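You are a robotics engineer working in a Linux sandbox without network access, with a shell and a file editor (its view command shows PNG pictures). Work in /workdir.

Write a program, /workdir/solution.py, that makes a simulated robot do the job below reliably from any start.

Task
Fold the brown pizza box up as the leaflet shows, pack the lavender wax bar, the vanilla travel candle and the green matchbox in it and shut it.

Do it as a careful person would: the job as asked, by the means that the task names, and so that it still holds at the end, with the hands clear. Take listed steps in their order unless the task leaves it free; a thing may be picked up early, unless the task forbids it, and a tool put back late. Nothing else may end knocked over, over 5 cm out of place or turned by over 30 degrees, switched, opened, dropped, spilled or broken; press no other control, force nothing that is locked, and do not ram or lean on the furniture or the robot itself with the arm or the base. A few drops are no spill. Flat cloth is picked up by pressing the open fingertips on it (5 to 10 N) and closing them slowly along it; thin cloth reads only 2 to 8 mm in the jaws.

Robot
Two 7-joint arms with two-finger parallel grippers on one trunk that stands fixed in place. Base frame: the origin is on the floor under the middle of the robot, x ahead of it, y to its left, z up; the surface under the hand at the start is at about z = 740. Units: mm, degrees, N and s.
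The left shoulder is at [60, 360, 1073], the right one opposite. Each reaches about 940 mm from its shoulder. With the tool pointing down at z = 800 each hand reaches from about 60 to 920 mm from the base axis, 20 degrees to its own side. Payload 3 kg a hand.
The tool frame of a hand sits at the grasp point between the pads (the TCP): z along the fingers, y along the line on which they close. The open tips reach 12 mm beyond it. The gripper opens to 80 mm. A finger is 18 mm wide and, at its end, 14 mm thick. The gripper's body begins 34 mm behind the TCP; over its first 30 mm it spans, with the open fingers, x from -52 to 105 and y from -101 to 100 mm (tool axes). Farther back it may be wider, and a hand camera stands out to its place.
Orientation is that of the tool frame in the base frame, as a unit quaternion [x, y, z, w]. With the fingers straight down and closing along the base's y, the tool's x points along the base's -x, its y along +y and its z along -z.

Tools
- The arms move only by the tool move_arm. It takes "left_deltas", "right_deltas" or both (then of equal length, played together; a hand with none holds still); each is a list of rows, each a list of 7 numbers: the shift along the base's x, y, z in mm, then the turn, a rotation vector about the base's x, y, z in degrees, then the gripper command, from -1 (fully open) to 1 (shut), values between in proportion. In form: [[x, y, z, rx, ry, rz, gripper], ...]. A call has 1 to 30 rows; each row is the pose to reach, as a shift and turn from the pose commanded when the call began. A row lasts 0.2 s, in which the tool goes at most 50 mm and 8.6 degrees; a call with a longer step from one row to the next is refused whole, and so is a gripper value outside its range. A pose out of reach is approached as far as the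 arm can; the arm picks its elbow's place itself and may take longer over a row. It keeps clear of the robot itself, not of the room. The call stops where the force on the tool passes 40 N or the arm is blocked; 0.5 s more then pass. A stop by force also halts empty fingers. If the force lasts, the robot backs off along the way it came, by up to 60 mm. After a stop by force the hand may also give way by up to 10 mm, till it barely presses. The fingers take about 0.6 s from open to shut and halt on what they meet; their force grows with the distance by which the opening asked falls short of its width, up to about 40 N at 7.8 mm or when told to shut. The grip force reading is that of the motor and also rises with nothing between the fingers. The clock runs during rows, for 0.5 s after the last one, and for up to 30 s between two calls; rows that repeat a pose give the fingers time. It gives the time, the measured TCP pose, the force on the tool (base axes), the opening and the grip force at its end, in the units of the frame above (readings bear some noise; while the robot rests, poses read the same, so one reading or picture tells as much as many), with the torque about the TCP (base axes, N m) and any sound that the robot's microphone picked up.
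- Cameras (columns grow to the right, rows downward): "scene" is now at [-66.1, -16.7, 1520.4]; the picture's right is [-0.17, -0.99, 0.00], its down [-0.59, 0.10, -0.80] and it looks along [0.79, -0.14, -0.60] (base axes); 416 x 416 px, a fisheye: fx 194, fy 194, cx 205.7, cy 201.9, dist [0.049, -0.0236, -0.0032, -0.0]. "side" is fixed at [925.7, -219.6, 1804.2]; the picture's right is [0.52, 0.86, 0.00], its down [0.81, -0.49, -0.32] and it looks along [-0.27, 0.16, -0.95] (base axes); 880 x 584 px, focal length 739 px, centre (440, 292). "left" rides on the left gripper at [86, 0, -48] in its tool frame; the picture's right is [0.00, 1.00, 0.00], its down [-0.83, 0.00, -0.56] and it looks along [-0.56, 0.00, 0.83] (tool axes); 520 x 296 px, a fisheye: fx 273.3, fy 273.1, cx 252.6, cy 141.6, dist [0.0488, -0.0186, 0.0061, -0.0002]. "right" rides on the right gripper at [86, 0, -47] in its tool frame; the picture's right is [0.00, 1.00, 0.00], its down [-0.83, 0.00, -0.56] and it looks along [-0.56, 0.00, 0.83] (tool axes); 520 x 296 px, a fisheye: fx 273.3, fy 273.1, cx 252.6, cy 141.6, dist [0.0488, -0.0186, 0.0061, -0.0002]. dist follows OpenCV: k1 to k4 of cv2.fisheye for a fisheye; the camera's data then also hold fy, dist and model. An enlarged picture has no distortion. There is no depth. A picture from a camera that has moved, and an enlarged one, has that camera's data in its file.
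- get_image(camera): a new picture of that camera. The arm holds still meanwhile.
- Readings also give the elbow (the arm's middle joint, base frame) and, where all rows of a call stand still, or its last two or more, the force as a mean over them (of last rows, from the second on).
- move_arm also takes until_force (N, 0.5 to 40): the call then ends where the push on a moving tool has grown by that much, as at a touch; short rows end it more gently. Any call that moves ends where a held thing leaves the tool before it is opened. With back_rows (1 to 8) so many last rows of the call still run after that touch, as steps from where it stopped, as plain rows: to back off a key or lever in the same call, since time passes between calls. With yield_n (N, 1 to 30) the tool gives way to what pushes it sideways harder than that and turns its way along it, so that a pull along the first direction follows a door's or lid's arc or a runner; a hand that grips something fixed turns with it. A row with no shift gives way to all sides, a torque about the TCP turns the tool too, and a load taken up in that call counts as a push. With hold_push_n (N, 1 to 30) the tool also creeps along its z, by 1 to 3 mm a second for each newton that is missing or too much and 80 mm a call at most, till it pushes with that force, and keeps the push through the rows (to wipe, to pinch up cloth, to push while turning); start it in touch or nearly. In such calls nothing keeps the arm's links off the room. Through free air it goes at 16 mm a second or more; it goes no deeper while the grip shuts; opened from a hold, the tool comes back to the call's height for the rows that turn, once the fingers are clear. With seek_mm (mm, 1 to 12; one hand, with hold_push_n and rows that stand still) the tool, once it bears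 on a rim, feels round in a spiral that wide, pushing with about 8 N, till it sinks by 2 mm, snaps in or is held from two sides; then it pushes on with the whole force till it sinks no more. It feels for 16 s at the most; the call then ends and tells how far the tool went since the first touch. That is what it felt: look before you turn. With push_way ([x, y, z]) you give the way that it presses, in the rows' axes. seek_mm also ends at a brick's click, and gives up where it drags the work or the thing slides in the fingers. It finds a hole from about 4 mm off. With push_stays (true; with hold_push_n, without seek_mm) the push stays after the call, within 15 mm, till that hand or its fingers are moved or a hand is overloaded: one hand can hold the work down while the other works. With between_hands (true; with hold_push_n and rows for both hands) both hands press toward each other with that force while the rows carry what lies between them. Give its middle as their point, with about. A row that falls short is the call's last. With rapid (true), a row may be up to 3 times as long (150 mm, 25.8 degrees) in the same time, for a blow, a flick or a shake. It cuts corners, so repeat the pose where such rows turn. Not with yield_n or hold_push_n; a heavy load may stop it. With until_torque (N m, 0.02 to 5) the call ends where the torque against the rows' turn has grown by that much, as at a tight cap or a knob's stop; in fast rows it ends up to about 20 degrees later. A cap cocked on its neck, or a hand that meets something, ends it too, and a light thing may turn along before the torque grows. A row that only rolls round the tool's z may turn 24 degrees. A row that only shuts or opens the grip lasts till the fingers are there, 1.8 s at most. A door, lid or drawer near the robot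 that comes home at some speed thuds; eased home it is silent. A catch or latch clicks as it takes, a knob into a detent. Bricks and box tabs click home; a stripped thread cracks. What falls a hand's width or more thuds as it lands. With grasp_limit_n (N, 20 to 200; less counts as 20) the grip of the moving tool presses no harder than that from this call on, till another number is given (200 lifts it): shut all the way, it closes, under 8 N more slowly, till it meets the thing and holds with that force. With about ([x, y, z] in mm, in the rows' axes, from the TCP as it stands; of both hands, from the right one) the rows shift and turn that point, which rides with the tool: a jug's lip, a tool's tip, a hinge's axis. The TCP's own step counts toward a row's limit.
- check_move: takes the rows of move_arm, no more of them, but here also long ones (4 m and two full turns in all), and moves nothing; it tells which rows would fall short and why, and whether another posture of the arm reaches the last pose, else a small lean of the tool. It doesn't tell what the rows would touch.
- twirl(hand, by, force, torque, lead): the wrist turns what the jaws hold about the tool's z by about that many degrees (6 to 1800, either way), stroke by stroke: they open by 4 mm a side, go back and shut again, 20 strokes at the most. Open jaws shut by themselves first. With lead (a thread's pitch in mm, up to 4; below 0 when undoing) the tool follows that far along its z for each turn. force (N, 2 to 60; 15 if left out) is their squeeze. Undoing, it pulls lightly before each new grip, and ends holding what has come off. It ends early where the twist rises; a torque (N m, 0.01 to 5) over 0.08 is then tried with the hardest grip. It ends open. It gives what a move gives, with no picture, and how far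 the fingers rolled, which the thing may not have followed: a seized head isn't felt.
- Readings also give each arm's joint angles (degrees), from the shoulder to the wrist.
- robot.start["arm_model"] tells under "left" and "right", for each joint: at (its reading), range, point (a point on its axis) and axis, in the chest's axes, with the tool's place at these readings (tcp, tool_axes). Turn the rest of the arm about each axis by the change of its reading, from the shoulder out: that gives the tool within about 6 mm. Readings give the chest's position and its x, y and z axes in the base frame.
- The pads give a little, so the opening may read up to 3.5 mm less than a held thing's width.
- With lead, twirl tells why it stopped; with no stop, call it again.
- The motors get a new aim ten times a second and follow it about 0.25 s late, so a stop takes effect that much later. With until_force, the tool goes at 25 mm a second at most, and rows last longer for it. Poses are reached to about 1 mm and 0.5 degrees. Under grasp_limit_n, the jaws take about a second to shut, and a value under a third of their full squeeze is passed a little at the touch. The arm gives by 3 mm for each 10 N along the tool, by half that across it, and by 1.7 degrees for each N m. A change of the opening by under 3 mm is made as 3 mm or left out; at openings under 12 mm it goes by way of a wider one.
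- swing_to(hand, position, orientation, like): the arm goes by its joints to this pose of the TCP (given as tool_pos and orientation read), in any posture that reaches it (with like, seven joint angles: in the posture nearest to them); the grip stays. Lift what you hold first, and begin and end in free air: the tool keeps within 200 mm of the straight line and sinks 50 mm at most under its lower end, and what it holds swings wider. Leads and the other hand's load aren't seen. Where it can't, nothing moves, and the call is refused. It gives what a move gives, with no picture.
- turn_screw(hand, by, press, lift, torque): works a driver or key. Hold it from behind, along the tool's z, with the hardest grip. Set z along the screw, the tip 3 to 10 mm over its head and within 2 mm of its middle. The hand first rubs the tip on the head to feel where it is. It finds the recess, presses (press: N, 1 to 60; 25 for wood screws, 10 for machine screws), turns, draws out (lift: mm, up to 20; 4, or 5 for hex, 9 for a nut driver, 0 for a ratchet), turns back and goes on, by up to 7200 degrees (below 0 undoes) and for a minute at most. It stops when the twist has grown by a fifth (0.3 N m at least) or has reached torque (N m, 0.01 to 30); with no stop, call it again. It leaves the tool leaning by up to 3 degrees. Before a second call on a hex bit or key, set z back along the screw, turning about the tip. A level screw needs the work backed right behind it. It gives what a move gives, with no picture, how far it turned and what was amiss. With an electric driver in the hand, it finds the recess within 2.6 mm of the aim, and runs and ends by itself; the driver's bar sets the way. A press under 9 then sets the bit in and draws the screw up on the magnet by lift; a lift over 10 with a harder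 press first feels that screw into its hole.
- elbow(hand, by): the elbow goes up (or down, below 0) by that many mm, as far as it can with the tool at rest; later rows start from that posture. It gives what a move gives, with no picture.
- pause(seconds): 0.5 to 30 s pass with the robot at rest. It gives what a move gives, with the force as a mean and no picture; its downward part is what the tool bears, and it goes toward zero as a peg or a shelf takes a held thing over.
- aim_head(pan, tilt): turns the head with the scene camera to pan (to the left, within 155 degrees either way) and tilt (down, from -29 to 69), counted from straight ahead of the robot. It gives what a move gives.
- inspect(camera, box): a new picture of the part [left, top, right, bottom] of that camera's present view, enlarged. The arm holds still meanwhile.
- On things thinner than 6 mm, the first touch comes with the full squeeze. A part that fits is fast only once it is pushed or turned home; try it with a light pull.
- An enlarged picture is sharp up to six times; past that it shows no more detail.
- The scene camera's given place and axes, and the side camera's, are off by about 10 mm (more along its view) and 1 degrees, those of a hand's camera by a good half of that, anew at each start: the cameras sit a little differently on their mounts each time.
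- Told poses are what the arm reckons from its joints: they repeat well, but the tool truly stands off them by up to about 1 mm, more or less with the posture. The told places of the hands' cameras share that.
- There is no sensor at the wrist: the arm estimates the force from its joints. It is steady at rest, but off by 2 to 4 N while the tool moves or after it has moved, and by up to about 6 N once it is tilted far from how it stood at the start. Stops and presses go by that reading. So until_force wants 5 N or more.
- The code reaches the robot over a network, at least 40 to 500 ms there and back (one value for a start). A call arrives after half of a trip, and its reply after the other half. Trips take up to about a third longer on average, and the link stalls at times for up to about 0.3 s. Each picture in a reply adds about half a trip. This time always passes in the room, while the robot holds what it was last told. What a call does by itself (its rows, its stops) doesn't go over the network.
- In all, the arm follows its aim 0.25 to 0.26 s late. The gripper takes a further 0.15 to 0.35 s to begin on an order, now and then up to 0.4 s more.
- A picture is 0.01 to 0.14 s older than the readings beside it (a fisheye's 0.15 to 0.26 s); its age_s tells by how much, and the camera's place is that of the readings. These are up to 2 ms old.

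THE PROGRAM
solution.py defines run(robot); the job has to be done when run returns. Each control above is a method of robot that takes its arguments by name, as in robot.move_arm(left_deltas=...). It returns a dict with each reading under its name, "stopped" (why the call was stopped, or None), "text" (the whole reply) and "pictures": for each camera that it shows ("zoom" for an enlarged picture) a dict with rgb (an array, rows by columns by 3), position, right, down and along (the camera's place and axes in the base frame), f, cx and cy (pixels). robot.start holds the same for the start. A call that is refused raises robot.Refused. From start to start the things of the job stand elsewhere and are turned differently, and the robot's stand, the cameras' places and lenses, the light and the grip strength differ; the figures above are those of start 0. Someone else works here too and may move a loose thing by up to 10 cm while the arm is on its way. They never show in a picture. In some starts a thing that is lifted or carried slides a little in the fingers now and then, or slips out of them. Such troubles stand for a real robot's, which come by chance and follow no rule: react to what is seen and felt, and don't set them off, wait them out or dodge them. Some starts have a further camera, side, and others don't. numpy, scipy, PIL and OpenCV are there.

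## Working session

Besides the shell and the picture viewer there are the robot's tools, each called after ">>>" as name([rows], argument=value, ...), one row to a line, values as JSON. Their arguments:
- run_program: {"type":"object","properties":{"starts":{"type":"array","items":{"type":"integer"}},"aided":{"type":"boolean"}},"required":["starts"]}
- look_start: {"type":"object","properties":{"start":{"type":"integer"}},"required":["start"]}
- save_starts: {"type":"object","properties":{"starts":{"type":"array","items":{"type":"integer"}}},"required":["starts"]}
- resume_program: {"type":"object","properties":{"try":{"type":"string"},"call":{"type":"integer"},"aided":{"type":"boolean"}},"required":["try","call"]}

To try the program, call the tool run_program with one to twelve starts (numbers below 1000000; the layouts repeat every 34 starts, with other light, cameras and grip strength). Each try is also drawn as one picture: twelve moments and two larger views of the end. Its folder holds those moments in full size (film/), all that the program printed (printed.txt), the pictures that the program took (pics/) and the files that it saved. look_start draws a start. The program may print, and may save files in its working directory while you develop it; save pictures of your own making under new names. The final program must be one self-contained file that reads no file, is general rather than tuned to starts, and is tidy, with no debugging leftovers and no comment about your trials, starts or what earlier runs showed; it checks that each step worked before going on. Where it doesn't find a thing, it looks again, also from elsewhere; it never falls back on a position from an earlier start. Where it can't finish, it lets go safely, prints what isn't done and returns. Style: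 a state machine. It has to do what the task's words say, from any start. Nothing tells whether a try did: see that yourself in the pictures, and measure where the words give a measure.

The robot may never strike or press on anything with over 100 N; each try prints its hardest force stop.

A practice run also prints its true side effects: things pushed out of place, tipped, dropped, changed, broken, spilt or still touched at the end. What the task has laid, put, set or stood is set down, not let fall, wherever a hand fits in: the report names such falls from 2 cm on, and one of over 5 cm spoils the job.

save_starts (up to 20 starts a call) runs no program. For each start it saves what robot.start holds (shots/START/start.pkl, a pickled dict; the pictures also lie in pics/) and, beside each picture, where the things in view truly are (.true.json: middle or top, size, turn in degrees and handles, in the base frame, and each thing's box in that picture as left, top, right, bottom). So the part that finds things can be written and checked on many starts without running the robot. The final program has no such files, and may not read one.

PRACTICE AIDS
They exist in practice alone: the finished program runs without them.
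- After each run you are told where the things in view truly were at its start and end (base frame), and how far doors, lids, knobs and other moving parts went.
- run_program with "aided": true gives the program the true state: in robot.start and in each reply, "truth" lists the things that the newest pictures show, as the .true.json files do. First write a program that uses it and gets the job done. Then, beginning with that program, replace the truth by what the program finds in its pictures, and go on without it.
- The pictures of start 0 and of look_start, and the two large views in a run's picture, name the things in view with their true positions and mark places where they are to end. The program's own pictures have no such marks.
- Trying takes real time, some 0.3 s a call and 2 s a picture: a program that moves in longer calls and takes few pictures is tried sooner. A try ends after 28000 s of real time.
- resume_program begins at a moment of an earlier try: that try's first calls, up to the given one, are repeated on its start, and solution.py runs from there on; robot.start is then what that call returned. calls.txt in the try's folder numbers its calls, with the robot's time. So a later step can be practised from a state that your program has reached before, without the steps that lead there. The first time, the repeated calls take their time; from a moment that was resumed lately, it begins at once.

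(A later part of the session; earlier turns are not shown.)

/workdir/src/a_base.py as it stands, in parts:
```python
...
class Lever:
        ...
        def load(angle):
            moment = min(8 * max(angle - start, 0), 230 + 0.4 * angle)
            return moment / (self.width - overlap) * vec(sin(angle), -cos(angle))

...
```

```bash
cd /workdir; sed -n 341,660p src/c_job.py
```

```text
                self.leave_lever()
                return False
        return True

    def bend_sides(self):
        for side, top in ((FAR, 140), (NEAR, 130)):
            panel = named(side, 'side')
            if self.box[panel] < 66:
                if not self.drag_blank(3.5):
                    return False
                self.attempt(f'stand the {panel} up')
                self.sight.expect({panel: 0.59 * top})
                self.left_lever(panel, -30, stance(90, 15), -168, 15).bend(self.box[panel], top, 10, 10)
                self.leave_lever()
                return False
        return True

    def ears(self):
        for end, part in ((1, 'back ear'), (-1, 'front ear')):
            for side in (NEAR, FAR):
                panel = named(side, part)
                if self.box[panel] < 74:
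                    if self.slide_tray(85, 135, 7):
                        self.fold_ear(panel, side, end)
                    return False
        return True

    def fold_ear(self, panel, side, end):
        """One hand holds the side wall; the other sweeps the ear round, well past square."""
        box, arms = self.box, self.arms
        sweeper, holder, top = (LEFT, RIGHT, 156) if end > 0 else (RIGHT, LEFT, 150)
        self.attempt(f'fold the {panel} in')
        self.sight.expect({panel: 0.58 * top})
        axes = stance(180 - 90 * end, 10)

        def behind(angle, clearance=0, z=30):
            along, outward = vec(-side * sin(angle), end * cos(angle), 0), vec(side * cos(angle), end * sin(angle), 0)
            depth = np.abs(outward @ axes[:, :2]) @ FINGER + CARD / 2 + clearance
            return box.pose(vec(side * 86, end * 84.3, z) + 37 * along + depth * outward, axes)

        start = max(box[panel] - 15, 0)
        arms.move(sweeper, box.pose((side * 100, end * 170, 130), axes))
        self.pinch_side(holder, side, -end * 50, 15, splay=0 if arms.clicks else 7)
        arms.move(sweeper, behind(start, 14, 90), behind(start, 14))
        arms.move(sweeper, *map(behind, np.linspace(start, top, 16)))
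        arms.wait(6)
        arms.move(sweeper, *map(behind, between(top, 70, 7)), behind(70, 0, 90))
        self.release_side(holder)

    def raise_front(self):
        if self.box.locate('inner wall', 0, -186.6)[2] > 14:
            return True
        if not self.slide_tray(85, 135, 7):
            return False
        self.attempt('raise the front wall')
        self.sight.expect({'front wall': 10, 'wall top': 2, 'inner wall': 1})
        self.pinch_side(LEFT, NEAR, 61, 25, height=33)
        lever = Lever(self.arms, self.box, RIGHT, stance(180), (-45, -86.5), 270, 103.1)
        lever.pry(0, 42, lever.feel_table(), 9)
        return False

    def lock_front(self):
        """Rolls the front wall up and the inner wall over the ears, and clicks its tabs home."""
        box, arms = self.box, self.arms
        locked = {'front wall': 89, 'wall top': 89, 'inner wall': 90}
        if arms.clicks and box['front wall'] > 80:  # unless its tabs hold, the wall springs half way back
            self.box = box.folded(locked)
            return True
        if not self.slide_tray(85, 135, 7):
            return False
        self.attempt('lock the inner wall', 4)
        self.sight.expect({**locked, 'near side': 89, 'far side': 89, 'near front ear': 90, 'far front ear': 90})
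        arms.clicks = 0
        self.pinch_side(LEFT, NEAR, 61, 25, height=33)
        roller = Roller(arms, box)
        roller.roll()
        for _ in range(3):
            if not arms.clicks:
                roller.squeeze()
                roller.press_home()
        roller.leave()
        self.release_side(LEFT)
        return False

    def shift(self):
        """Slides the tray until the lid is in both hands' reach and only its near wing overhangs."""
        return self.slide_tray(95, 15)

    def wings(self):
        for side, v in ((NEAR, 266), (FAR, 262)):
            panel = named(side, 'wing')
            if self.box[panel] < 88:
                if not self.slide_tray(95, 15, 3):
                    return False
                self.attempt(f'fold the {panel} up', 7)
                lever = self.left_lever(panel, v, stance(90, 21), 164, 12)
                if self.box[panel] < 17:
                    self.sight.expect({panel: 27})
                    self.raise_panel(panel, lever, 14)
                else:
                    self.sight.expect({panel: 96})
                    lever.bend(self.box[panel], 160, 9, 7)
                self.leave_lever()
                return False
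        return True

    def flap(self):
        """The flap is left short of square: its spring against the front wall holds the lid shut."""
        if self.box['flap'] > 55:
            return True
        if not self.slide_tray(95, 15, 4):
            return False
        self.attempt('fold the flap up', 7)
        if self.box['flap'] < 17:
            self.sight.expect({'flap': 28})
            self.raise_panel('flap', self.left_lever('flap', 0, stance(180, 15), 166, 12), 13)
        else:
            self.sight.expect({'flap': 64})
            self.left_lever('flap', 0, stance(90, 8), 166, 12).bend(self.box['flap'], 105, 9, 8)
        self.leave_lever()
        return False

    def back_wall(self):
        """Swings the lid up by its flap, kept straight so that the back wall's crease does the bending."""
        box, arms = self.box, self.arms
        if box['back wall'] > 17 and box['back wall'] + box['lid'] > 20:
            return True
        if not self.slide_tray(112, 50, 1.5):
            return False
        for side in (NEAR, FAR):
            ear = named(side, 'back ear')
            if box[ear] < 81.5 and self.attempts[f'fold the {ear} in'] < 3:
                self.fold_ear(ear, side, 1)  # an ear that stands out would jam the wall
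                return False
        self.attempt('fold the back wall up', 3)
        self.sight.expect({'back wall': 38, 'lid': 0, 'flap': 62})

        def on_flap(wall, lid, flap, pull, depth=18, grip=SHUT):
            """The left hand on the flap's near end, slanted away from the right wrist."""
            slope = wall + lid + flap
            place = vec(-45, 86.5, CREASE) + 48.2 * spoke(wall) + (162.9 + pull) * spoke(wall + lid) + depth * spoke(slope)
            return box.pose(place, turn(X, slope - 90) @ stance(180, 20, 0), grip)

        start = vec(box['back wall'], box['lid'], box['flap'] + 3, 0)
        rise, end = box['back wall'] + 0.77 * box['lid'], vec(50, 0, 62, 3)
        self.pinch_side(RIGHT, NEAR, -32, 36, height=38)
        arms.spread_right_elbow()
        arms.shift(RIGHT, -20 * GIVE * Z, step=2)
        arms.move(LEFT, on_flap(*start, 90, gap(40)), on_flap(*start, grip=gap(40)))
        arms.grip(LEFT, SHUT)
        if not 1.2 < arms.opening(LEFT) < 8:
            raise Snag('the flap is not in the fingers')
        marks = [start, *np.array([(max(rise, 4), 0, 62, 8), (max(rise, 14), 0, 48, 10), (max(rise, 38), 0, 46, 10),
                                   (65, 0, 45, 6), (88, 0, 44, 4)])]
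        for a, b in zip(marks, marks[1:]):
            arms.move(LEFT, *[on_flap(*mark) for mark in between(a, b, 7)])
        arms.wait(8)
        arms.move(LEFT, *[on_flap(*mark) for mark in between(marks[-1], end, 10)])
        arms.grip(LEFT, gap(40))
        arms.move(LEFT, on_flap(*end, 90, gap(40)))
        arms.shift(RIGHT, 20 * GIVE * Z, step=3)
        self.release_side(RIGHT)
        return False

    def pack(self):
        for good in [good for good in GOODS if good not in self.packed]:
            found = self.sight.find_at_box(good, self.box)
            if not found or not self.lies_well(good, found):
                self.attempt(f'pack the {good.name}', 7)
                self.carry(good, found or self.seek(good))
                return False
            self.packed.add(good)
        return True

    def lies_well(self, good, found):
        """Whether a good is in the box and under its rim. One that wasn't set down at its place is
        taken again, as long as the fingers have room beside it."""
        place = self.box.to_box(found.place)[:2]
        if np.abs(place).max() > 78 or standing_height(good, found.tilt) > 42:
            return False
        if good == self.last_set_down and np.abs(place - good.spot).max() < 13:
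            return True
        across = heading(self.facing(good, found) - self.box.yaw + 90)[:2]
        room = 78 - np.abs(place) - np.abs(across) * (good.width / 2 + 21)
        return room.min() < 0 or self.attempts[f'pack the {good.name}'] > 3

    @staticmethod
    def facing(good, found):
        """The way the right hand faces to take a good."""
        if good.length > good.width or found.tilt:
            return 180 + found.azimuth % 180
        return 270 if found.foot == TABLE else good.camera

    def seek(self, good):
        """Looks for a good on the table, and again with the right hand elsewhere."""
        found = self.sight.find_on_table(good, self.box)
        for y in (-330, -120):
            if not found:
                self.arms.move(RIGHT, *[Pose(vec(self.sight.table_edge + 90, y, TABLE + 260), stance(180), OPEN)] * 3)
                found = self.sight.find_on_table(good, self.box)
        if not found:
            raise Snag(f'the {good.name} is nowhere to be seen')
        return found

    def carry(self, good, found):
        box, arms = self.box, self.arms
        wide = gap(good.width + (24 if found.foot == TABLE else 12))
        hanging = (standing_height(good, found.tilt) - good.height) / 2

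        def over(z, grip=wide):
            axes = stance(self.facing(good, found))
            return Pose(found.place + (z - good.height / 2) * Z - axes @ TIP, axes, grip)

        def in_box(z):
            return box.pose((*good.spot, CARD + z), stance(good.camera))

        def check_grip():
            if abs(arms.opening(RIGHT) - good.width) > 5:
                raise Slipped(f'the {good.name} is not in the fingers')

        for _ in range(3):
            arms.move(RIGHT, *[over(110)] * 3)
            aimed_at, found = found.place, self.sight.find_below(good, found)
            if not found:
                raise Snag(f'the {good.name} is not under the hand')
            if np.linalg.norm(found.place - aimed_at) < 15:
                break
        arms.move(RIGHT, over(45), over(7), step=20)
        arms.grip(RIGHT, SHUT, grasp_limit_n=20)
        check_grip()
        try:
            arms.move(RIGHT, over(68, SHUT), in_box(65 + hanging), in_box(65 + hanging), in_box(20 + hanging))
            check_grip()
        finally:
            self.set_down(in_box(6.5).at[2])
        self.last_set_down = good
        arms.grip(RIGHT, gap(good.width + 8))
        arms.shift(RIGHT, 110 * Z)

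    def set_down(self, height):
        """Lowers what the right hand holds until it rests, at the latest with the TCP at this height."""
        aim = self.arms.aims[RIGHT]
        if self.arms.opening(RIGHT) > 20:
            with contextlib.suppress(Snag):
                self.arms.move(RIGHT, aim.shifted((height - aim.at[2]) * Z), step=2.5, until_force=10)

    def shut_lid(self):
        """Swings the lid over, tucks its flap behind the front wall and presses the lid level."""
        box, arms, lid = self.box, self.arms, LidPoses(self.box)
        rise = 180 - box['back wall'] - box['lid']
        if box['back wall'] > 80 and rise < 5:
            return True
        self.attempt('shut the lid', 6)
        self.sight.expect({'back wall': 87, 'lid': 92, 'flap': 87})
        if rise > 30:
            self.swing_lid_over(lid)
            rise, flap = 36, 66
        else:  # the flap hangs on the front wall
            rise, flap = max(rise, 10), 84
            arms.move(RIGHT, lid.on_flap(rise, flap, vec(0, -70, 100)), lid.on_flap(rise, flap, 14 * spoke(165)))
        arms.move(LEFT, lid.astride(rise + 2, vec(0, 45, 70)), lid.astride(rise + 2, vec(0, 10, 10)))
        arms.move(LEFT, lid.astride(rise + 1), step=3)

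        # The flap has to be well past square before its edge comes down to the front wall.
        rises, flaps = (9.5, 13, 18, 23, 29, 36), (112, 120, 118, 102, 82, 66)
        arms.move(RIGHT, lid.on_flap(rise, flap), lid.on_flap(rise, np.interp(rise, rises, flaps)), step=3)
        for upper, lower in zip(rises[:0:-1], rises[-2::-1]):
            if lower < rise:
                marks = between(min(upper, rise), lower, 4)
                arms.go(right=[lid.on_flap(mark, np.interp(mark, rises, flaps)) for mark in marks],
                        left=[lid.astride(mark - 1) for mark in marks])
        arms.move(RIGHT, lid.on_flap(9.5, 104, 14 * spoke(165)), step=3)
        arms.move(LEFT, lid.astride(4), swing=1.5)
        if arms.force(LEFT)[2] > 16:
            raise Snag('the flap has not gone in')
        arms.move(LEFT, lid.astride(1), swing=1.5)
        arms.wait(10)
        arms.move(LEFT, lid.astride(6), swing=2)
        arms.move(LEFT, lid.astride(6, vec(0, 10, 5)), step=2)
        arms.go(right=lid.on_flap(9.5, 104, vec(0, -70, 100)), left=lid.astride(10, vec(0, 60, 120)))
        return False

    def swing_lid_over(self, lid):
        """The left hand pushes the lid over the held tray; then the right one takes it by the flap."""
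        box, arms = self.box, self.arms

        def on_front(v, z):
            return box.pose((0, v, z), stance(270, 40))

        start = vec(box['back wall'] - 4, box['lid'])
        arms.go(right=[on_front(-110, 100), on_front(-86, 56)],
                left=[lid.behind(*start, vec(0, 70, 110)), lid.behind(*start, 50 * Y)])
        arms.move(RIGHT, on_front(-86, 43), step=1.5)
        arms.move(LEFT, lid.behind(*start), step=10)
        marks = [start, *np.maximum([(55, 5), (85, 12), (90, 25), (90, 40), (90, 51)], np.minimum(start, (90, 51)))]
        arms.move(LEFT, *[lid.behind(*angles) for a, b in zip(marks, marks[1:]) for angles in between(a, b, 5)])
        arms.shift(RIGHT, 12 * Z, step=3)
        arms.move(RIGHT, on_front(-136, 73), on_front(-146, 173).shifted(box.axes @ (-25 * X)),
                  lid.on_flap(39, 62, 20 * spoke(120)), lid.on_flap(39, 62, 4 * spoke(120)))
        arms.move(RIGHT, lid.on_flap(36, 66), step=4)
        arms.move(LEFT, lid.behind(90, 51, 25 * spoke(50)), box.pose((30, 110, 178), stance(90, 45)))


def run(robot):
    job, state = Job(robot), State.SURVEY
    try:
        while state is not State.DONE:
            state = job.step(state)
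        print('The box is folded, packed and shut.')
    except GiveUp as reason:
        states = list(State)
        print(f'Stopped: {reason}. Not done:', ', '.join(s.value for s in states[states.index(state):-1]))
        try:
            job.clear_hands()
        except GiveUp:
            pass
```

```bash
cd /workdir; ls runs | tail -14; for s in 62 64 69 70 73 75 77 80 84 91 97 102; do echo "== $s"; grep -n STOP runs/081_start$s/trace.txt | cut -c1-170; done; cat tools_log.py; ls runs/081_start62 runs/081_start62/film
```

```text
079_start35
080_start35
081_start102
081_start62
081_start64
081_start69
081_start70
081_start73
081_start75
081_start77
081_start80
081_start84
081_start91
081_start97
== 62
41:  STOP 439 [('raise_panel', 1154), ('pry', 410), ('stroke', 379)] stopped in row 2 (left hand): the force on the tool passed its limit at 40 N (the readings are from a
54:  STOP 555 [('pack', 1358), ('carry', 1420)] stopped in row 4 (right hand): the held thing left the tool; the commanded pose is now the measured one
== 64
28:  STOP 262 [('lock_front', 1264), ('roll', 908)] stopped in row 4 (right hand): the held thing left the tool; the commanded pose is now the measured one
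== 69
28:  STOP 261 [('lock_front', 1264), ('roll', 908)] stopped in row 4 (right hand): the held thing left the tool; the commanded pose is now the measured one
== 70
32:  STOP 281 [('lock_front', 1264), ('roll', 908)] stopped in row 3 (right hand): the held thing left the tool; the commanded pose is now the measured one
56:  STOP 554 [('pack', 1358), ('carry', 1420)] stopped in row 8 (right hand): the held thing left the tool; the commanded pose is now the measured one
== 73
== 75
== 77
39:  STOP 424 [('flap', 1304), ('raise_panel', 1154), ('pry', 402)] stopped in row 3 (left hand): the force on the tool passed its limit at 40 N (the readings are from af
== 80
== 84
== 91
43:  STOP 448 [('raise_panel', 1154), ('pry', 410), ('stroke', 379)] stopped in row 2 (left hand): the force on the tool passed its limit at 40 N (the readings are from a
== 97
28:  STOP 263 [('lock_front', 1264), ('roll', 908)] stopped in row 4 (right hand): the held thing left the tool; the commanded pose is now the measured one
== 102
28:  STOP 261 [('lock_front', 1264), ('roll', 908)] stopped in row 4 (right hand): the held thing left the tool; the commanded pose is now the measured one
42:  STOP 438 [('raise_panel', 1154), ('pry', 410), ('stroke', 379)] stopped in row 2 (left hand): the force on the tool passed its limit at 40 N (the readings are from a
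import pickle, sys, glob, numpy as np
from scipy.spatial.transform import Rotation as Rot
# tools_log.py RUN a b [left,right,box,<panel or good>...]  tips in the true box frame of call a
d=sorted(glob.glob(f"runs/{int(sys.argv[1].split(':')[0]):03d}_start{sys.argv[1].split(':')[1] if ':' in sys.argv[1] else '*'}"))[0]
L=pickle.load(open(d+'/log.pkl','rb'))
a,b=int(sys.argv[2]),int(sys.argv[3]); hs=sys.argv[4].split(',') if len(sys.argv)>4 else ['left','right']
f=lambda v,n=1:','.join(f'{x:.{n}f}' for x in v)
L=[r for r in L if a<=r['n']<b]
t=L[0]['T'].get('box'); o=np.array([*t['centre'][:2],740.]) if t else np.array([0,0,740.]); B=Rot.from_euler('z',t['yaw'] if t else 0,degrees=True).as_matrix()
for r in L:
    st=[x for x in r['stack'] if x[0] not in ('call','play','go','move','run','step','run0','shift','grip','stroke','wait','_','<lambda>','insist')]
    s=f"{r['n']} {st[-1][0][:8]}:{st[-1][1]}"
    if r['call'] in ('get_image','inspect'): continue
    for h in hs:
        if h+'_tool_pos' in r:
            R=Rot.from_quat(r[h+'_orientation']).as_matrix(); p=(np.array(r[h+'_tool_pos'])+R[:,2]*12-o)@B
            s+=f" {h[0]} {f(p)} F {f(np.array(r[h+'_contact_force'])@B,0)} w{r[h+'_opening']:.0f}"
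        elif h.endswith('_elbow'): s+=f" e {f(r[h],0)}"
        else:
            t=[v for k,v in r['T'].items() if k==h or (h in k and k.split()[0] in('lavender','vanilla','green'))]
            if t: s+=f" |{t[0]['now']:.0f}{'' if t[0]['n']==r['n'] else '?'}" if 'now' in t[0] else f" |{f((np.array(t[0]['centre'])-o)@B,0)} y{t[0].get('yaw'):.0f} t{t[0].get('tilt')}"
    print(s,(r.get('stopped') or '')[:12],r.get('heard') or '')
runs/081_start62:
calls.txt
film
film.png
log.pkl
look01.pkl
look02.pkl
look03.pkl
look04.pkl
look05.pkl
look06.pkl
look07.pkl
look08.pkl
look09.pkl
look10.pkl
look11.pkl
look12.pkl
look13.pkl
look14.pkl
look15.pkl
look16.pkl
look17.pkl
look18.pkl
look19.pkl
look20.pkl
look21.pkl
look22.pkl
look23.pkl
look24.pkl
look25.pkl
look26.pkl
look27.pkl
look28.pkl
look29.pkl
look30.pkl
look31.pkl
look32.pkl
look33.pkl
look34.pkl
look35.pkl
look36.pkl
look37.pkl
look38.pkl
look39.pkl
look40.pkl
look41.pkl
look42.pkl
pics
printed.txt
solution.py
trace.txt

runs/081_start62/film:
00_0s.png
01_37s.png
02_76s.png
03_128s.png
04_182s.png
05_260s.png
06_367s.png
07_513s.png
08_673s.png
09_832s.png
10_974s.png
11_1129s.png
```

View /workdir/runs/081_start62/film.png

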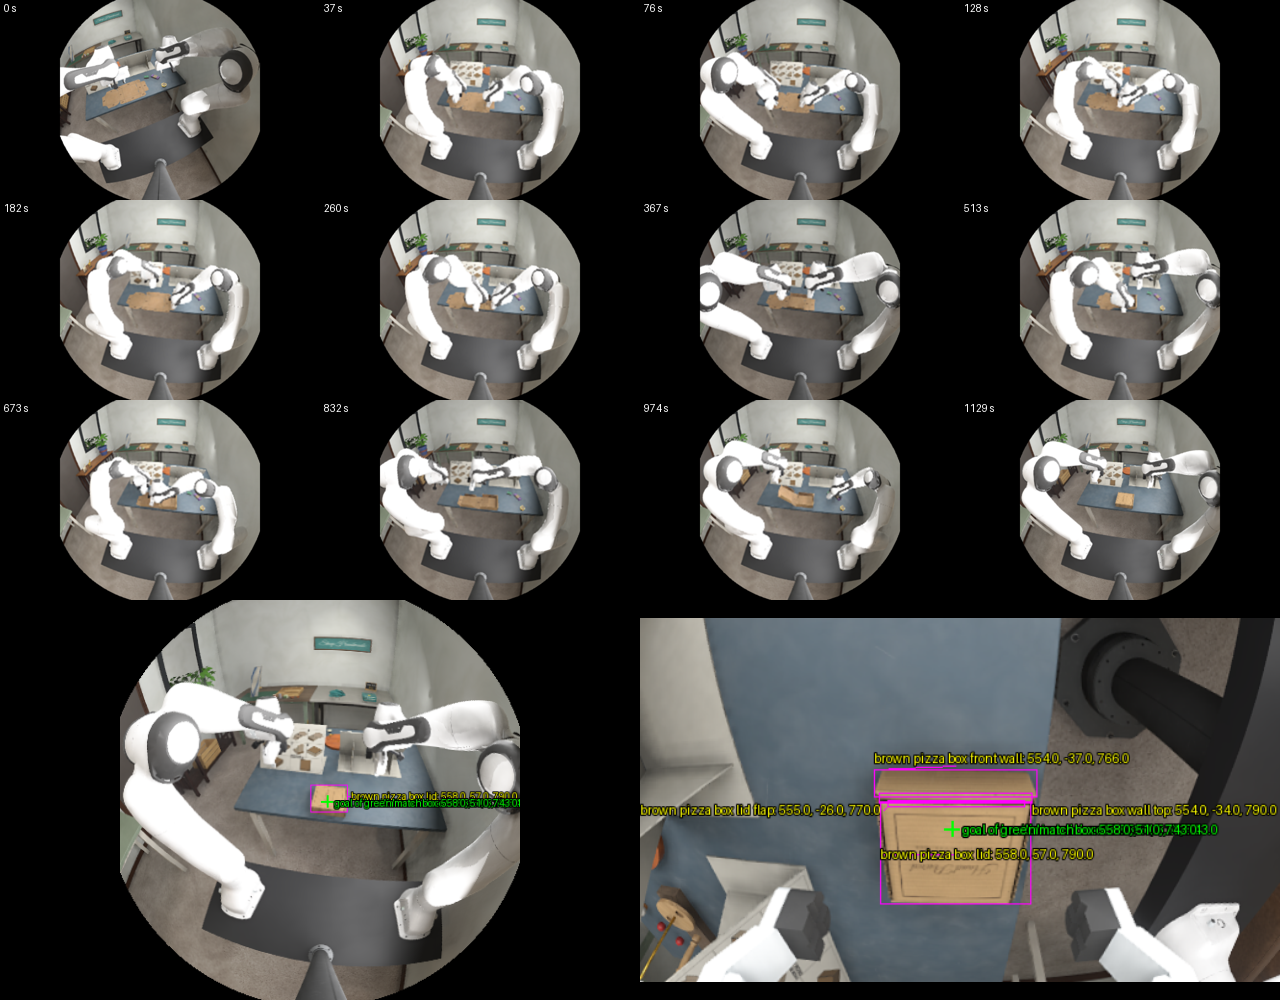

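```bash
cd /workdir; python3 tools_log.py 81:62 425 470 left,right,flap | cut -c1-150; python3 tools_log.py 81:91 436 450 left,right,flap | cut -c1-150; python3 tools_log.py 81:77 415 426 left,right,flap | cut -c1-150; grep -n -i 'force on' runs/081_start62/trace.txt | cut -c1-700
```

```text
426 left_lev:1133 l -1.8,387.5,108.9 F -1,-0,2 w0 r -3.5,-187.5,268.2 F 1,-0,1 w80 |0  
427 raise_el:299 l -1.7,387.3,109.3 F -1,-0,2 w0 r -3.5,-187.6,268.2 F 1,-0,1 w80 |0  
428 __init__:322 l -1.8,387.1,109.4 F -1,-1,1 w0 r -1.9,175.4,132.0 F 0,-2,1 w0 |0  
429 spread_r:305 l -1.6,387.2,109.3 F -1,-1,1 w0 r -1.6,174.8,131.9 F 1,0,-1 w0 |0  
430 __init__:324 l -1.7,387.4,109.3 F -1,-0,1 w0 r -1.3,175.1,7.8 F 0,-1,0 w0 |0  
431 __init__:325 l -1.9,387.3,109.4 F -1,-0,1 w0 r -0.7,174.7,5.2 F -2,-2,10 w0 |0  
432 __init__:327 l -1.8,387.1,109.7 F -1,-0,1 w0 r -0.7,174.8,5.0 F -4,-5,17 w0 |0  
433 __init__:327 l -1.8,387.1,109.6 F -1,-0,2 w0 r -0.6,174.7,5.0 F 1,1,19 w0 |0  
434 left_lev:1136 l -2.2,386.9,99.1 F -2,-0,2 w0 r -0.6,174.7,5.0 F 1,1,19 w0 |0  
435 feel_tab:384 l 7.0,330.8,9.2 F -1,1,1 w0 r -0.7,174.7,5.0 F -0,0,20 w0 |0  
436 feel_tab:385 l 7.1,331.2,5.2 F -5,0,9 w0 r -0.7,174.7,5.0 F 1,1,18 w0 |-0  
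437 feel_tab:387 l 7.2,358.5,8.8 F -1,-1,1 w0 r -0.7,174.7,5.0 F 1,1,19 w0 |0  
438 pry:402 l 7.5,356.7,2.6 F -0,0,5 w0 r -0.7,174.7,5.0 F 1,1,19 w0 |0  
439 pry:410 l 6.4,351.6,2.6 F -0,-0,1 w4 r -0.4,174.4,6.3 F 0,-1,0 w0 |-0 stopped in r 
440 clear_ha:1059 l -3.8,350.7,217.9 F -1,-1,0 w4 r -0.5,166.1,217.1 F 1,-1,-0 w0 |0  
441 raise_el:299 l -3.8,350.6,218.2 F -1,-1,0 w4 r -0.6,166.2,217.0 F 0,-1,0 w0 |0  
442 raise_el:299 l -4.0,350.8,218.1 F -1,-1,1 w4 r -0.9,166.7,216.9 F 0,-0,0 w0 |0  
443 clear_ha:1062 l 4.1,248.9,267.7 F -2,-0,2 w80 r -3.9,-189.0,266.5 F 1,-0,-1 w80 |0  
447 left_lev:1133 l -1.2,383.9,109.6 F -1,-2,2 w0 r -3.9,-189.1,266.5 F 1,-1,-0 w80 |0  
448 raise_el:299 l -1.1,384.0,109.5 F -1,-2,2 w0 r -3.9,-189.0,266.4 F 1,-1,-1 w80 |0  
449 __init__:322 l -1.3,383.7,109.7 F -1,-0,1 w0 r -1.7,171.5,130.6 F 1,-2,1 w0 |0  
450 spread_r:305 l -0.9,383.1,109.6 F -2,-0,0 w0 r -0.8,171.7,130.3 F 1,-1,-0 w0 |0  
451 __init__:324 l -1.1,383.3,109.8 F -1,-0,1 w0 r -1.6,171.9,6.7 F 0,-0,1 w0 |0  
452 __init__:325 l -1.3,383.3,109.9 F -1,-0,1 w0 r -0.9,172.2,5.3 F -3,-4,14 w0 |0  
453 __init__:327 l -1.2,383.3,109.8 F -1,-0,1 w0 r -0.9,172.3,5.3 F 0,1,16 w0 |0  
454 __init__:327 l -1.3,383.3,109.9 F -1,-0,1 w0 r -0.8,172.3,5.2 F -2,-2,22 w0 |0  
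455 left_lev:1136 l -1.0,383.0,100.2 F -1,0,2 w0 r -0.8,172.3,5.2 F -2,-2,22 w0 |0  
456 feel_tab:384 l 7.8,327.3,9.1 F -1,0,1 w0 r -0.8,172.2,5.2 F -2,-2,22 w0 |0  
457 feel_tab:385 l 7.4,327.1,5.3 F -2,1,8 w0 r -0.8,172.3,5.2 F -1,-1,21 w0 |-0  
458 feel_tab:387 l 7.2,354.2,10.0 F -1,-1,0 w0 r -0.8,172.3,5.2 F -2,-2,21 w0 |0  
459 pry:402 l 7.3,353.4,2.4 F -1,1,4 w0 r -0.8,172.3,5.2 F -2,-1,21 w0 |0  
460 pry:410 l 6.9,347.1,2.5 F -1,3,1 w0 r -0.8,172.2,5.1 F -2,-4,22 w0 |0  
461 pry:410 l 6.9,346.8,2.6 F -0,9,1 w0 r -0.8,172.3,5.1 F -1,-8,22 w0 |0  
462 pry:410 l 6.9,346.4,2.8 F 0,10,1 w0 r -0.8,172.2,5.0 F -2,-14,24 w0 |0  
463 pry:410 l 6.9,346.4,2.7 F -1,12,1 w0 r -0.8,172.3,5.0 F 1,-9,21 w0 |0  
464 pry:417 l 6.9,344.8,12.9 F -0,10,-1 w0 r -0.7,172.3,5.0 F -2,-13,22 w0 |15  
465 pry:417 l 6.7,339.2,23.8 F -1,10,2 w0 r -0.8,172.3,4.9 F -1,-15,24 w0 |33  
466 pry:420 l 7.3,359.4,10.0 F -1,-2,2 w0 r -0.9,172.4,5.2 F 6,-1,18 w0 |12  
467 pry:402 l 7.3,353.4,3.5 F -1,0,2 w0 r -0.9,172.4,5.2 F 6,-0,17 w0 |12  
468 pry:410 l 7.7,346.6,4.0 F -1,1,1 w0 r -0.9,172.4,5.1 F 0,-4,23 w0 |13  
469 pry:410 l 7.5,345.3,4.5 F -2,5,2 w0 r -0.9,172.4,5.2 F 1,-1,20 w0 |13  
436 raise_el:299 l 2.5,387.5,108.5 F -1,1,-1 w0 r -4.7,-187.8,267.8 F -0,1,-1 w80 |0  
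437 __init__:322 l 2.4,387.6,108.6 F -1,-1,1 w0 r 1.9,173.9,132.9 F -1,-0,-1 w0 |0  
438 spread_r:305 l 2.6,387.5,108.5 F -1,-1,1 w0 r 2.2,174.3,132.4 F 1,0,-2 w0 |0  
439 __init__:324 l 2.5,387.7,108.5 F -1,-1,1 w0 r 2.1,174.8,8.7 F -0,1,-1 w0 |0  
440 __init__:325 l 2.3,387.6,108.7 F -1,-1,1 w0 r 2.3,175.0,5.2 F -3,-1,8 w0 |0  
441 __init__:327 l 2.2,387.5,108.8 F -1,-1,1 w0 r 2.3,175.0,5.0 F -5,-3,17 w0 |0  
442 __init__:327 l 2.2,387.6,108.8 F -1,-1,1 w0 r 2.3,175.1,5.1 F 1,1,16 w0 |0  
443 left_lev:1136 l 2.5,387.5,98.6 F -1,-1,0 w0 r 2.3,175.1,5.1 F 1,1,16 w0 |0  
444 feel_tab:384 l 11.7,331.3,8.8 F -1,0,1 w0 r 2.3,175.1,5.1 F 0,1,16 w0 |0  
445 feel_tab:385 l 11.3,331.0,5.9 F -3,1,12 w0 r 2.3,175.1,5.1 F 1,2,16 w0 |-0  
446 feel_tab:387 l 11.2,358.5,8.9 F -1,-2,0 w0 r 2.3,175.1,5.1 F 1,1,16 w0 |0  
447 pry:402 l 10.9,357.3,3.3 F -3,0,5 w0 r 2.3,175.1,5.1 F 1,1,16 w0 |0  
448 pry:410 l 11.3,351.9,3.2 F -0,-1,1 w0 r 2.6,174.5,5.5 F 1,2,-0 w0 |0 stopped in r 
449 clear_ha:1059 l 1.3,352.6,218.0 F 2,-0,-0 w0 r 2.5,166.5,217.0 F -0,-0,-2 w0 |0  
415 spread_r:305 l 2.7,388.4,110.2 F 1,1,1 w0 r 3.1,176.0,131.7 F -1,-0,0 w0 |0  
416 __init__:324 l 2.4,388.7,110.3 F 1,-2,0 w0 r 3.4,176.0,7.9 F -0,0,-1 w0 |0  
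417 __init__:325 l 2.3,388.6,110.4 F 1,-2,0 w0 r 3.2,176.2,5.2 F -0,-1,8 w0 |0  
418 __init__:327 l 2.3,388.4,110.5 F 1,-2,0 w0 r 3.2,176.1,5.0 F -5,-5,17 w0 |0  
419 __init__:327 l 2.4,388.4,110.5 F 1,-2,0 w0 r 3.2,176.2,5.0 F -2,-2,18 w0 |0  
420 left_lev:1136 l 2.5,388.4,99.7 F 0,-0,2 w0 r 3.2,176.2,5.0 F -2,-1,17 w0 |0  
421 feel_tab:384 l 10.9,333.0,9.6 F 1,0,3 w0 r 3.2,176.1,5.0 F -1,-2,20 w0 |0  
422 feel_tab:385 l 11.1,332.9,5.5 F 0,-0,9 w0 r 3.2,176.1,5.0 F 0,-1,19 w0 |-0  
423 feel_tab:387 l 11.1,359.8,9.5 F 1,-2,2 w0 r 3.2,176.1,5.0 F -0,-1,19 w0 |0  
424 pry:402 l 10.6,358.7,2.8 F 1,-1,2 w10 r 3.0,176.2,5.4 F 0,0,1 w0 |0 stopped in r 
425 clear_ha:1059 l 0.2,359.1,218.7 F 2,1,0 w10 r 2.7,167.5,217.9 F -0,1,-0 w0 |0  
41:  STOP 439 [('raise_panel', 1154), ('pry', 410), ('stroke', 379)] stopped in row 2 (left hand): the force on the tool passed its limit at 40 N (the readings are from after the stop); the commanded pose is now the mea
```

```bash
cd /workdir; cat > dev2/t8.py <<'EOF'
import pickle, sys, glob, numpy as np, collections
from scipy.spatial.transform import Rotation as Rot
D=collections.defaultdict(list)
for d in sorted(sum([glob.glob(f'runs/{int(a):03d}_start*') for a in sys.argv[1:]],[])):
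    try: L=pickle.load(open(d+'/log.pkl','rb'))
    except Exception: continue
    L=[r for r in L if r['call']=='move_arm']
    for i,r in enumerate(L):
        st=[x for x in r['stack'] if x[0] not in ('call','play','go','move','run','step','run0','shift','grip','stroke','wait','_','<lambda>','insist')]
        if st and st[-1][0]=='feel_table' and L[i+1]['stack'][-1:]!=[] :
            st2=[x for x in L[i+1]['stack'] if x[0]=='pry']
            if not st2: continue
            h='right' if any(x[0]=='raise_front' for x in r['stack']) else 'left'
            def low(r):
                R=Rot.from_quat(r[h+'_orientation']).as_matrix()
                p=np.array(r[h+'_tool_pos'])+R[:,2]*12
                return p[2]-9*abs(R[2,0])-740
            R=Rot.from_quat(r[h+'_orientation']).as_matrix()
            kind='front' if h=='right' else 'flap' if R[0,2]>0.1 else 'wing' if r['n']>300 else 'side'
            lv=low(L[i-1])-3
            D[kind].append((d[5:], L[i-1][h+'_contact_force'][2], [low(L[i+k])-lv for k in (1,2,3,4)], [L[i+k][h+'_contact_force'][2] for k in (1,2,3,4)], any(L[i+k].get('stopped') for k in (1,2,3,4))))
for k,v in D.items():
    print(k,len(v),'stops',sum(x[4] for x in v))
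    ok=[x for x in v if not x[4]]
    print(' feel F',np.round(np.mean([x[1] for x in v]),1),'z',np.round(np.mean([x[2] for x in ok],0),2),'sd',np.round(np.std([x[2] for x in ok],0),2),'Fz',np.round(np.mean([x[3] for x in ok],0),1))
EOF
python3 dev2/t8.py 78 81
cat > dev2/t9.py <<'EOF'
import pickle, sys, glob
for d in sorted(sum([glob.glob(f'runs/{int(a):03d}_start*') for a in sys.argv[1:]],[])):
    L=pickle.load(open(d+'/log.pkl','rb'))
    sq=[(round(r['right_opening'],1),round(r['right_grasp_force'])) for r in L if any(x[0]=='squeeze' for x in r['stack']) and r.get('right_grasp_force',0)>12]
    print(d[5:],sq,[r['heard'] for r in L if r.get('heard')])
EOF
python3 dev2/t9.py 81
```

```text
side 24 stops 0
 feel F 5.8 z [0.25 0.58 1.24 2.15] sd [0.18 0.25 0.44 2.38] Fz [ 1.1  0.  -0.7 -0.5]
front 24 stops 0
 feel F 7.1 z [0.25 0.45 0.41 0.43] sd [0.2  0.3  0.3  0.24] Fz [0.8 0.6 1.  1.3]
wing 23 stops 0
 feel F 6.4 z [0.27 0.61 1.25 1.65] sd [0.21 0.44 0.45 0.45] Fz [ 1.7  0.7 -0.4 -0.6]
flap 28 stops 5
 feel F 7.4 z [0.23 0.41 0.39 0.5 ] sd [0.15 0.23 0.24 0.23] Fz [1.5 0.9 1.2 0.9]
081_start102 [(9.0, 33)] ['click, click']
081_start62 [(9.1, 35)] ['click, click']
081_start64 [(19.5, 19), (16.7, 24), (9.1, 24)] ['click, click']
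081_start69 [(8.9, 44)] ['click, click']
081_start70 [(9.0, 30)] ['click, click']
081_start73 [(9.0, 43)] ['click, click']
081_start75 [(9.1, 25)] ['click, click']
081_start77 [(9.0, 42)] ['click, click']
081_start80 [(15.8, 20), (9.1, 20)] ['click, click']
081_start84 [(9.0, 39)] ['click, click']
081_start91 [(9.0, 25)] ['click, click']
081_start97 [(9.1, 23)] ['click, click']
```

```bash
cd /workdir; cp -r src dev2/src_ctx9; awk 'length>120{print FILENAME":"FNR": "length}' src/a_base.py src/b_sight.py src/c_job.py; python3 -m pyflakes --version 2>&1 | head -1; cat src/shim_log.py | head -60; cat src/shim_real.py
```

```text
src/b_sight.py:154: 122
src/b_sight.py:177: 122
src/b_sight.py:337: 125
src/c_job.py:205: 127
src/c_job.py:481: 123
python3.13: No module named pyflakes


# ======================================================================== development only
import pickle, sys, time, traceback
LOG = []; TRUTH = {}; TRACE = open('trace.txt', 'w')
TNAME = {'left side': 'near side', 'right side': 'far side', 'left back ear': 'near back ear', 'right back ear': 'far back ear',
         'left front ear': 'near front ear', 'right front ear': 'far front ear', 'left lid wing': 'near wing', 'right lid wing': 'far wing', 'lid flap': 'flap'}
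ORDER = ['near side', 'far side', 'near back ear', 'far back ear', 'near front ear', 'far front ear', 'front wall', 'wall top', 'inner wall', 'near wing', 'far wing', 'flap', 'back wall', 'lid']
CUR = {'state': None, 'n': 0}
def trace(*a): print(*a, file=TRACE, flush=True)
def note_truth(r):
    tr = r.get('truth')
    if tr is None: return
    for t in (tr['things'] if isinstance(tr, dict) else tr):
        n = t['name'].replace('brown pizza box', '').strip() or 'box'
        TRUTH[TNAME.get(n, n)] = dict(t, n=CUR['n'])
class Spy:
    def __init__(s, robot): s.__dict__['robot'] = robot; note_truth(robot.start)
    def __getattr__(s, name):
        f = getattr(s.robot, name)
        if name in ('start', 'Refused'): return f
        def g(**kw):
            r = f(**kw); CUR['n'] += 1; note_truth(r)
            fr = [(x.name, x.lineno) for x in traceback.extract_stack()[:-1] if x.filename.endswith('solution.py')]
            e = {k: v for k, v in r.items() if k not in ('pictures', 'arm_model', 'truth', 'text')}
            e.update(n=CUR['n'], call=name, state=CUR['state'], stack=fr, T={k: dict(v) for k, v in TRUTH.items()}, kw={k: v for k, v in kw.items() if 'deltas' not in k})
            if r.get('stopped') or (name == 'move_arm' and 'out of reach' in r['text']):
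                e['text'] = r['text']; trace('  STOP', CUR['n'], [x for x in fr if x[0] not in ('call', 'play', 'go', 'move', 'run', 'step', 'run0', '_', '<lambda>', 'insist', 'shift')][-3:], (r.get('stopped') or ' '.join(l for l in r['text'].split('\n') if 'reach' in l))[:150].replace('\n', ' '))
            if r.get('heard'): trace('  heard', CUR['n'], r['heard'])
            LOG.append(e); return r
        return g
def true_box():
    t = TRUTH['box']
    return Box(t['centre'][0], t['centre'][1], t['yaw'], {k: TRUTH[k]['now'] if k in TRUTH else 0.0 for k in PANELS if k != 'floor'})
def line(b): return f'{b.x:.1f} {b.y:.1f} {b.yaw:.1f} | ' + ' '.join(f'{b[k]:.0f}' for k in ORDER)
step0 = Job.step
def step(self, state):
    CUR['state'] = state.name
    if STOP_AT and state.name == STOP_AT: return State.DONE
    n = CUR['n']; new = step0(self, state)
    if CUR['n'] > n and self.box:
        trace(CUR['n'], state.name, 'seen', line(self.box), CUR.get('note', ''))
        if 'box' in TRUTH and not CUR.get('stub'): trace(CUR['n'], ' ' * len(state.name), 'true', line(true_box()))
    return new
Job.step = step
STOP_AT = None; START_AT = None
run0 = run
def run(robot):
    t = time.time()
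    try:
        if START_AT:
            job, state = Job(Spy(robot)), State[START_AT]; resume(job)
            while state is not State.DONE: state = job.step(state)
        else: run0(Spy(robot))
    finally:
        trace('calls', CUR['n'], 'seconds', round(time.time() - t), 'MB', __import__('resource').getrusage(0).ru_maxrss // 1000)
        pickle.dump(LOG, open('log.pkl', 'wb'))

LOOKS = [0]
def keep(kind, views, sight):
    LOOKS[0] += 1
    pickle.dump(dict(kind=kind, n=CUR['n'], state=CUR['state'], views={('zoom' if v.camera == 'scene' else v.camera): v.picture for v in views},
                     T={k: dict(v) for k, v in TRUTH.items()}, expected=dict(CUR.get('expected', {})), errors={k: np.array(v) for k, v in sight.errors.items()}), open(f'look{LOOKS[0]:02d}.pkl', 'wb'))
def wrap(cls, name):
    def deco(g):
        f = getattr(cls, name); setattr(cls, name, lambda s, *a, **k: g(s, f, *a, **k))
    return deco
@wrap(Sight, 'take')
def _(s, f, camera): v = f(s, camera); CUR.setdefault('taken', []).append(v); return v
@wrap(Sight, 'zoom')
def _(s, f, p): v = f(s, p); CUR.setdefault('taken', []).append(v); return v
@wrap(Sight, 'find_box')
def _(s, f, box):
    CUR['taken'] = []; CUR['expected'] = dict(s.expected); t = time.process_time(); b = f(s, box); keep('follow' if box else 'survey', s.views, s)
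    CUR['note'] = f'{time.process_time() - t:.1f}s ' + (f'{agreement(s.views, b)}' if b else 'NOT FOUND')
    if not b: trace('  not found')
    return b
@wrap(Sight, 'calibrate')
def _(s, f, views, box):
    keep('calib', views[2:4], s); keep('calib', views[4:6], s); b = f(s, views, box)
    trace('  edge', round(s.table_edge, 1), {k: np.round(v, 1).tolist() for k, v in s.errors.items()}); return b
def goods_note(kind):
    def g(s, f, good, *a):
        CUR['taken'] = []; r = f(s, good, *a); t = TRUTH.get(good.name)
        if CUR['taken']: keep(kind + ' ' + good.name, CUR['taken'], s)
        if r or kind != 'packed': trace('  ', kind, good.name[:8], r and (np.round(r.place[:2], 1).tolist(), round(float(r.azimuth), 1), r.tilt, round(float(r.clarity), 2)), t and (t['centre'], t['yaw'], t['tilt']))
        return r
    return g
wrap(Sight, 'find_at_box')(goods_note('packed')); wrap(Sight, 'find_on_table')(goods_note('goods')); wrap(Sight, 'find_below')(goods_note('close'))
@wrap(Job, 'set_down')
def _(s, f, h): keep('held', [s.sight.take(RIGHT)], s.sight); return f(s, h)
def resume(job):
    """RESUME: errors, edge, clicks (see resume.py)"""
    s = job.sight; s.errors.update({k: np.array(v) for k, v in RESUME['errors'].items()}); s.calibrated = True
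    s.table_edge = RESUME['edge']; s.first_sighting = True; job.arms.clicks = RESUME.get('clicks', 0)
    b = RESUME['box']; job.box = s.find_box(Box(*b[:3]).folded(dict(zip(ORDER, b[3:]))))
DROPS = {}
@wrap(Job, 'carry')
def _(s, f, good, found):
    CUR['good'] = good; CUR['job'] = s; return f(s, good, found)
@wrap(Arms, 'move')
def _(s, f, hand, *poses, **k):
    drops = DROPS.get(CUR['good'].name.split()[0]) if 'good' in CUR else None
    if drops and CUR['state'] == 'PACK' and len(poses) == 4 and poses[0].grip == SHUT:
        box = CUR['job'].box; v = drops.pop(0); end = poses[1]
        f(s, hand, poses[0], end.shifted(box.axes @ Y * (v - CUR['good'].spot[1])))
        f(s, hand, s.aims[hand].gripping(gap(CUR['good'].width + 14))); trace('  DROPPED', CUR['good'].name, v)
        raise Slipped('dropped on purpose')
    return f(s, hand, *poses, **k)
```

```bash
cd /workdir; ls pics v | head -60
```

```text
pics:

v:
a.png
b.png
end.png
lay.png
m.png
```

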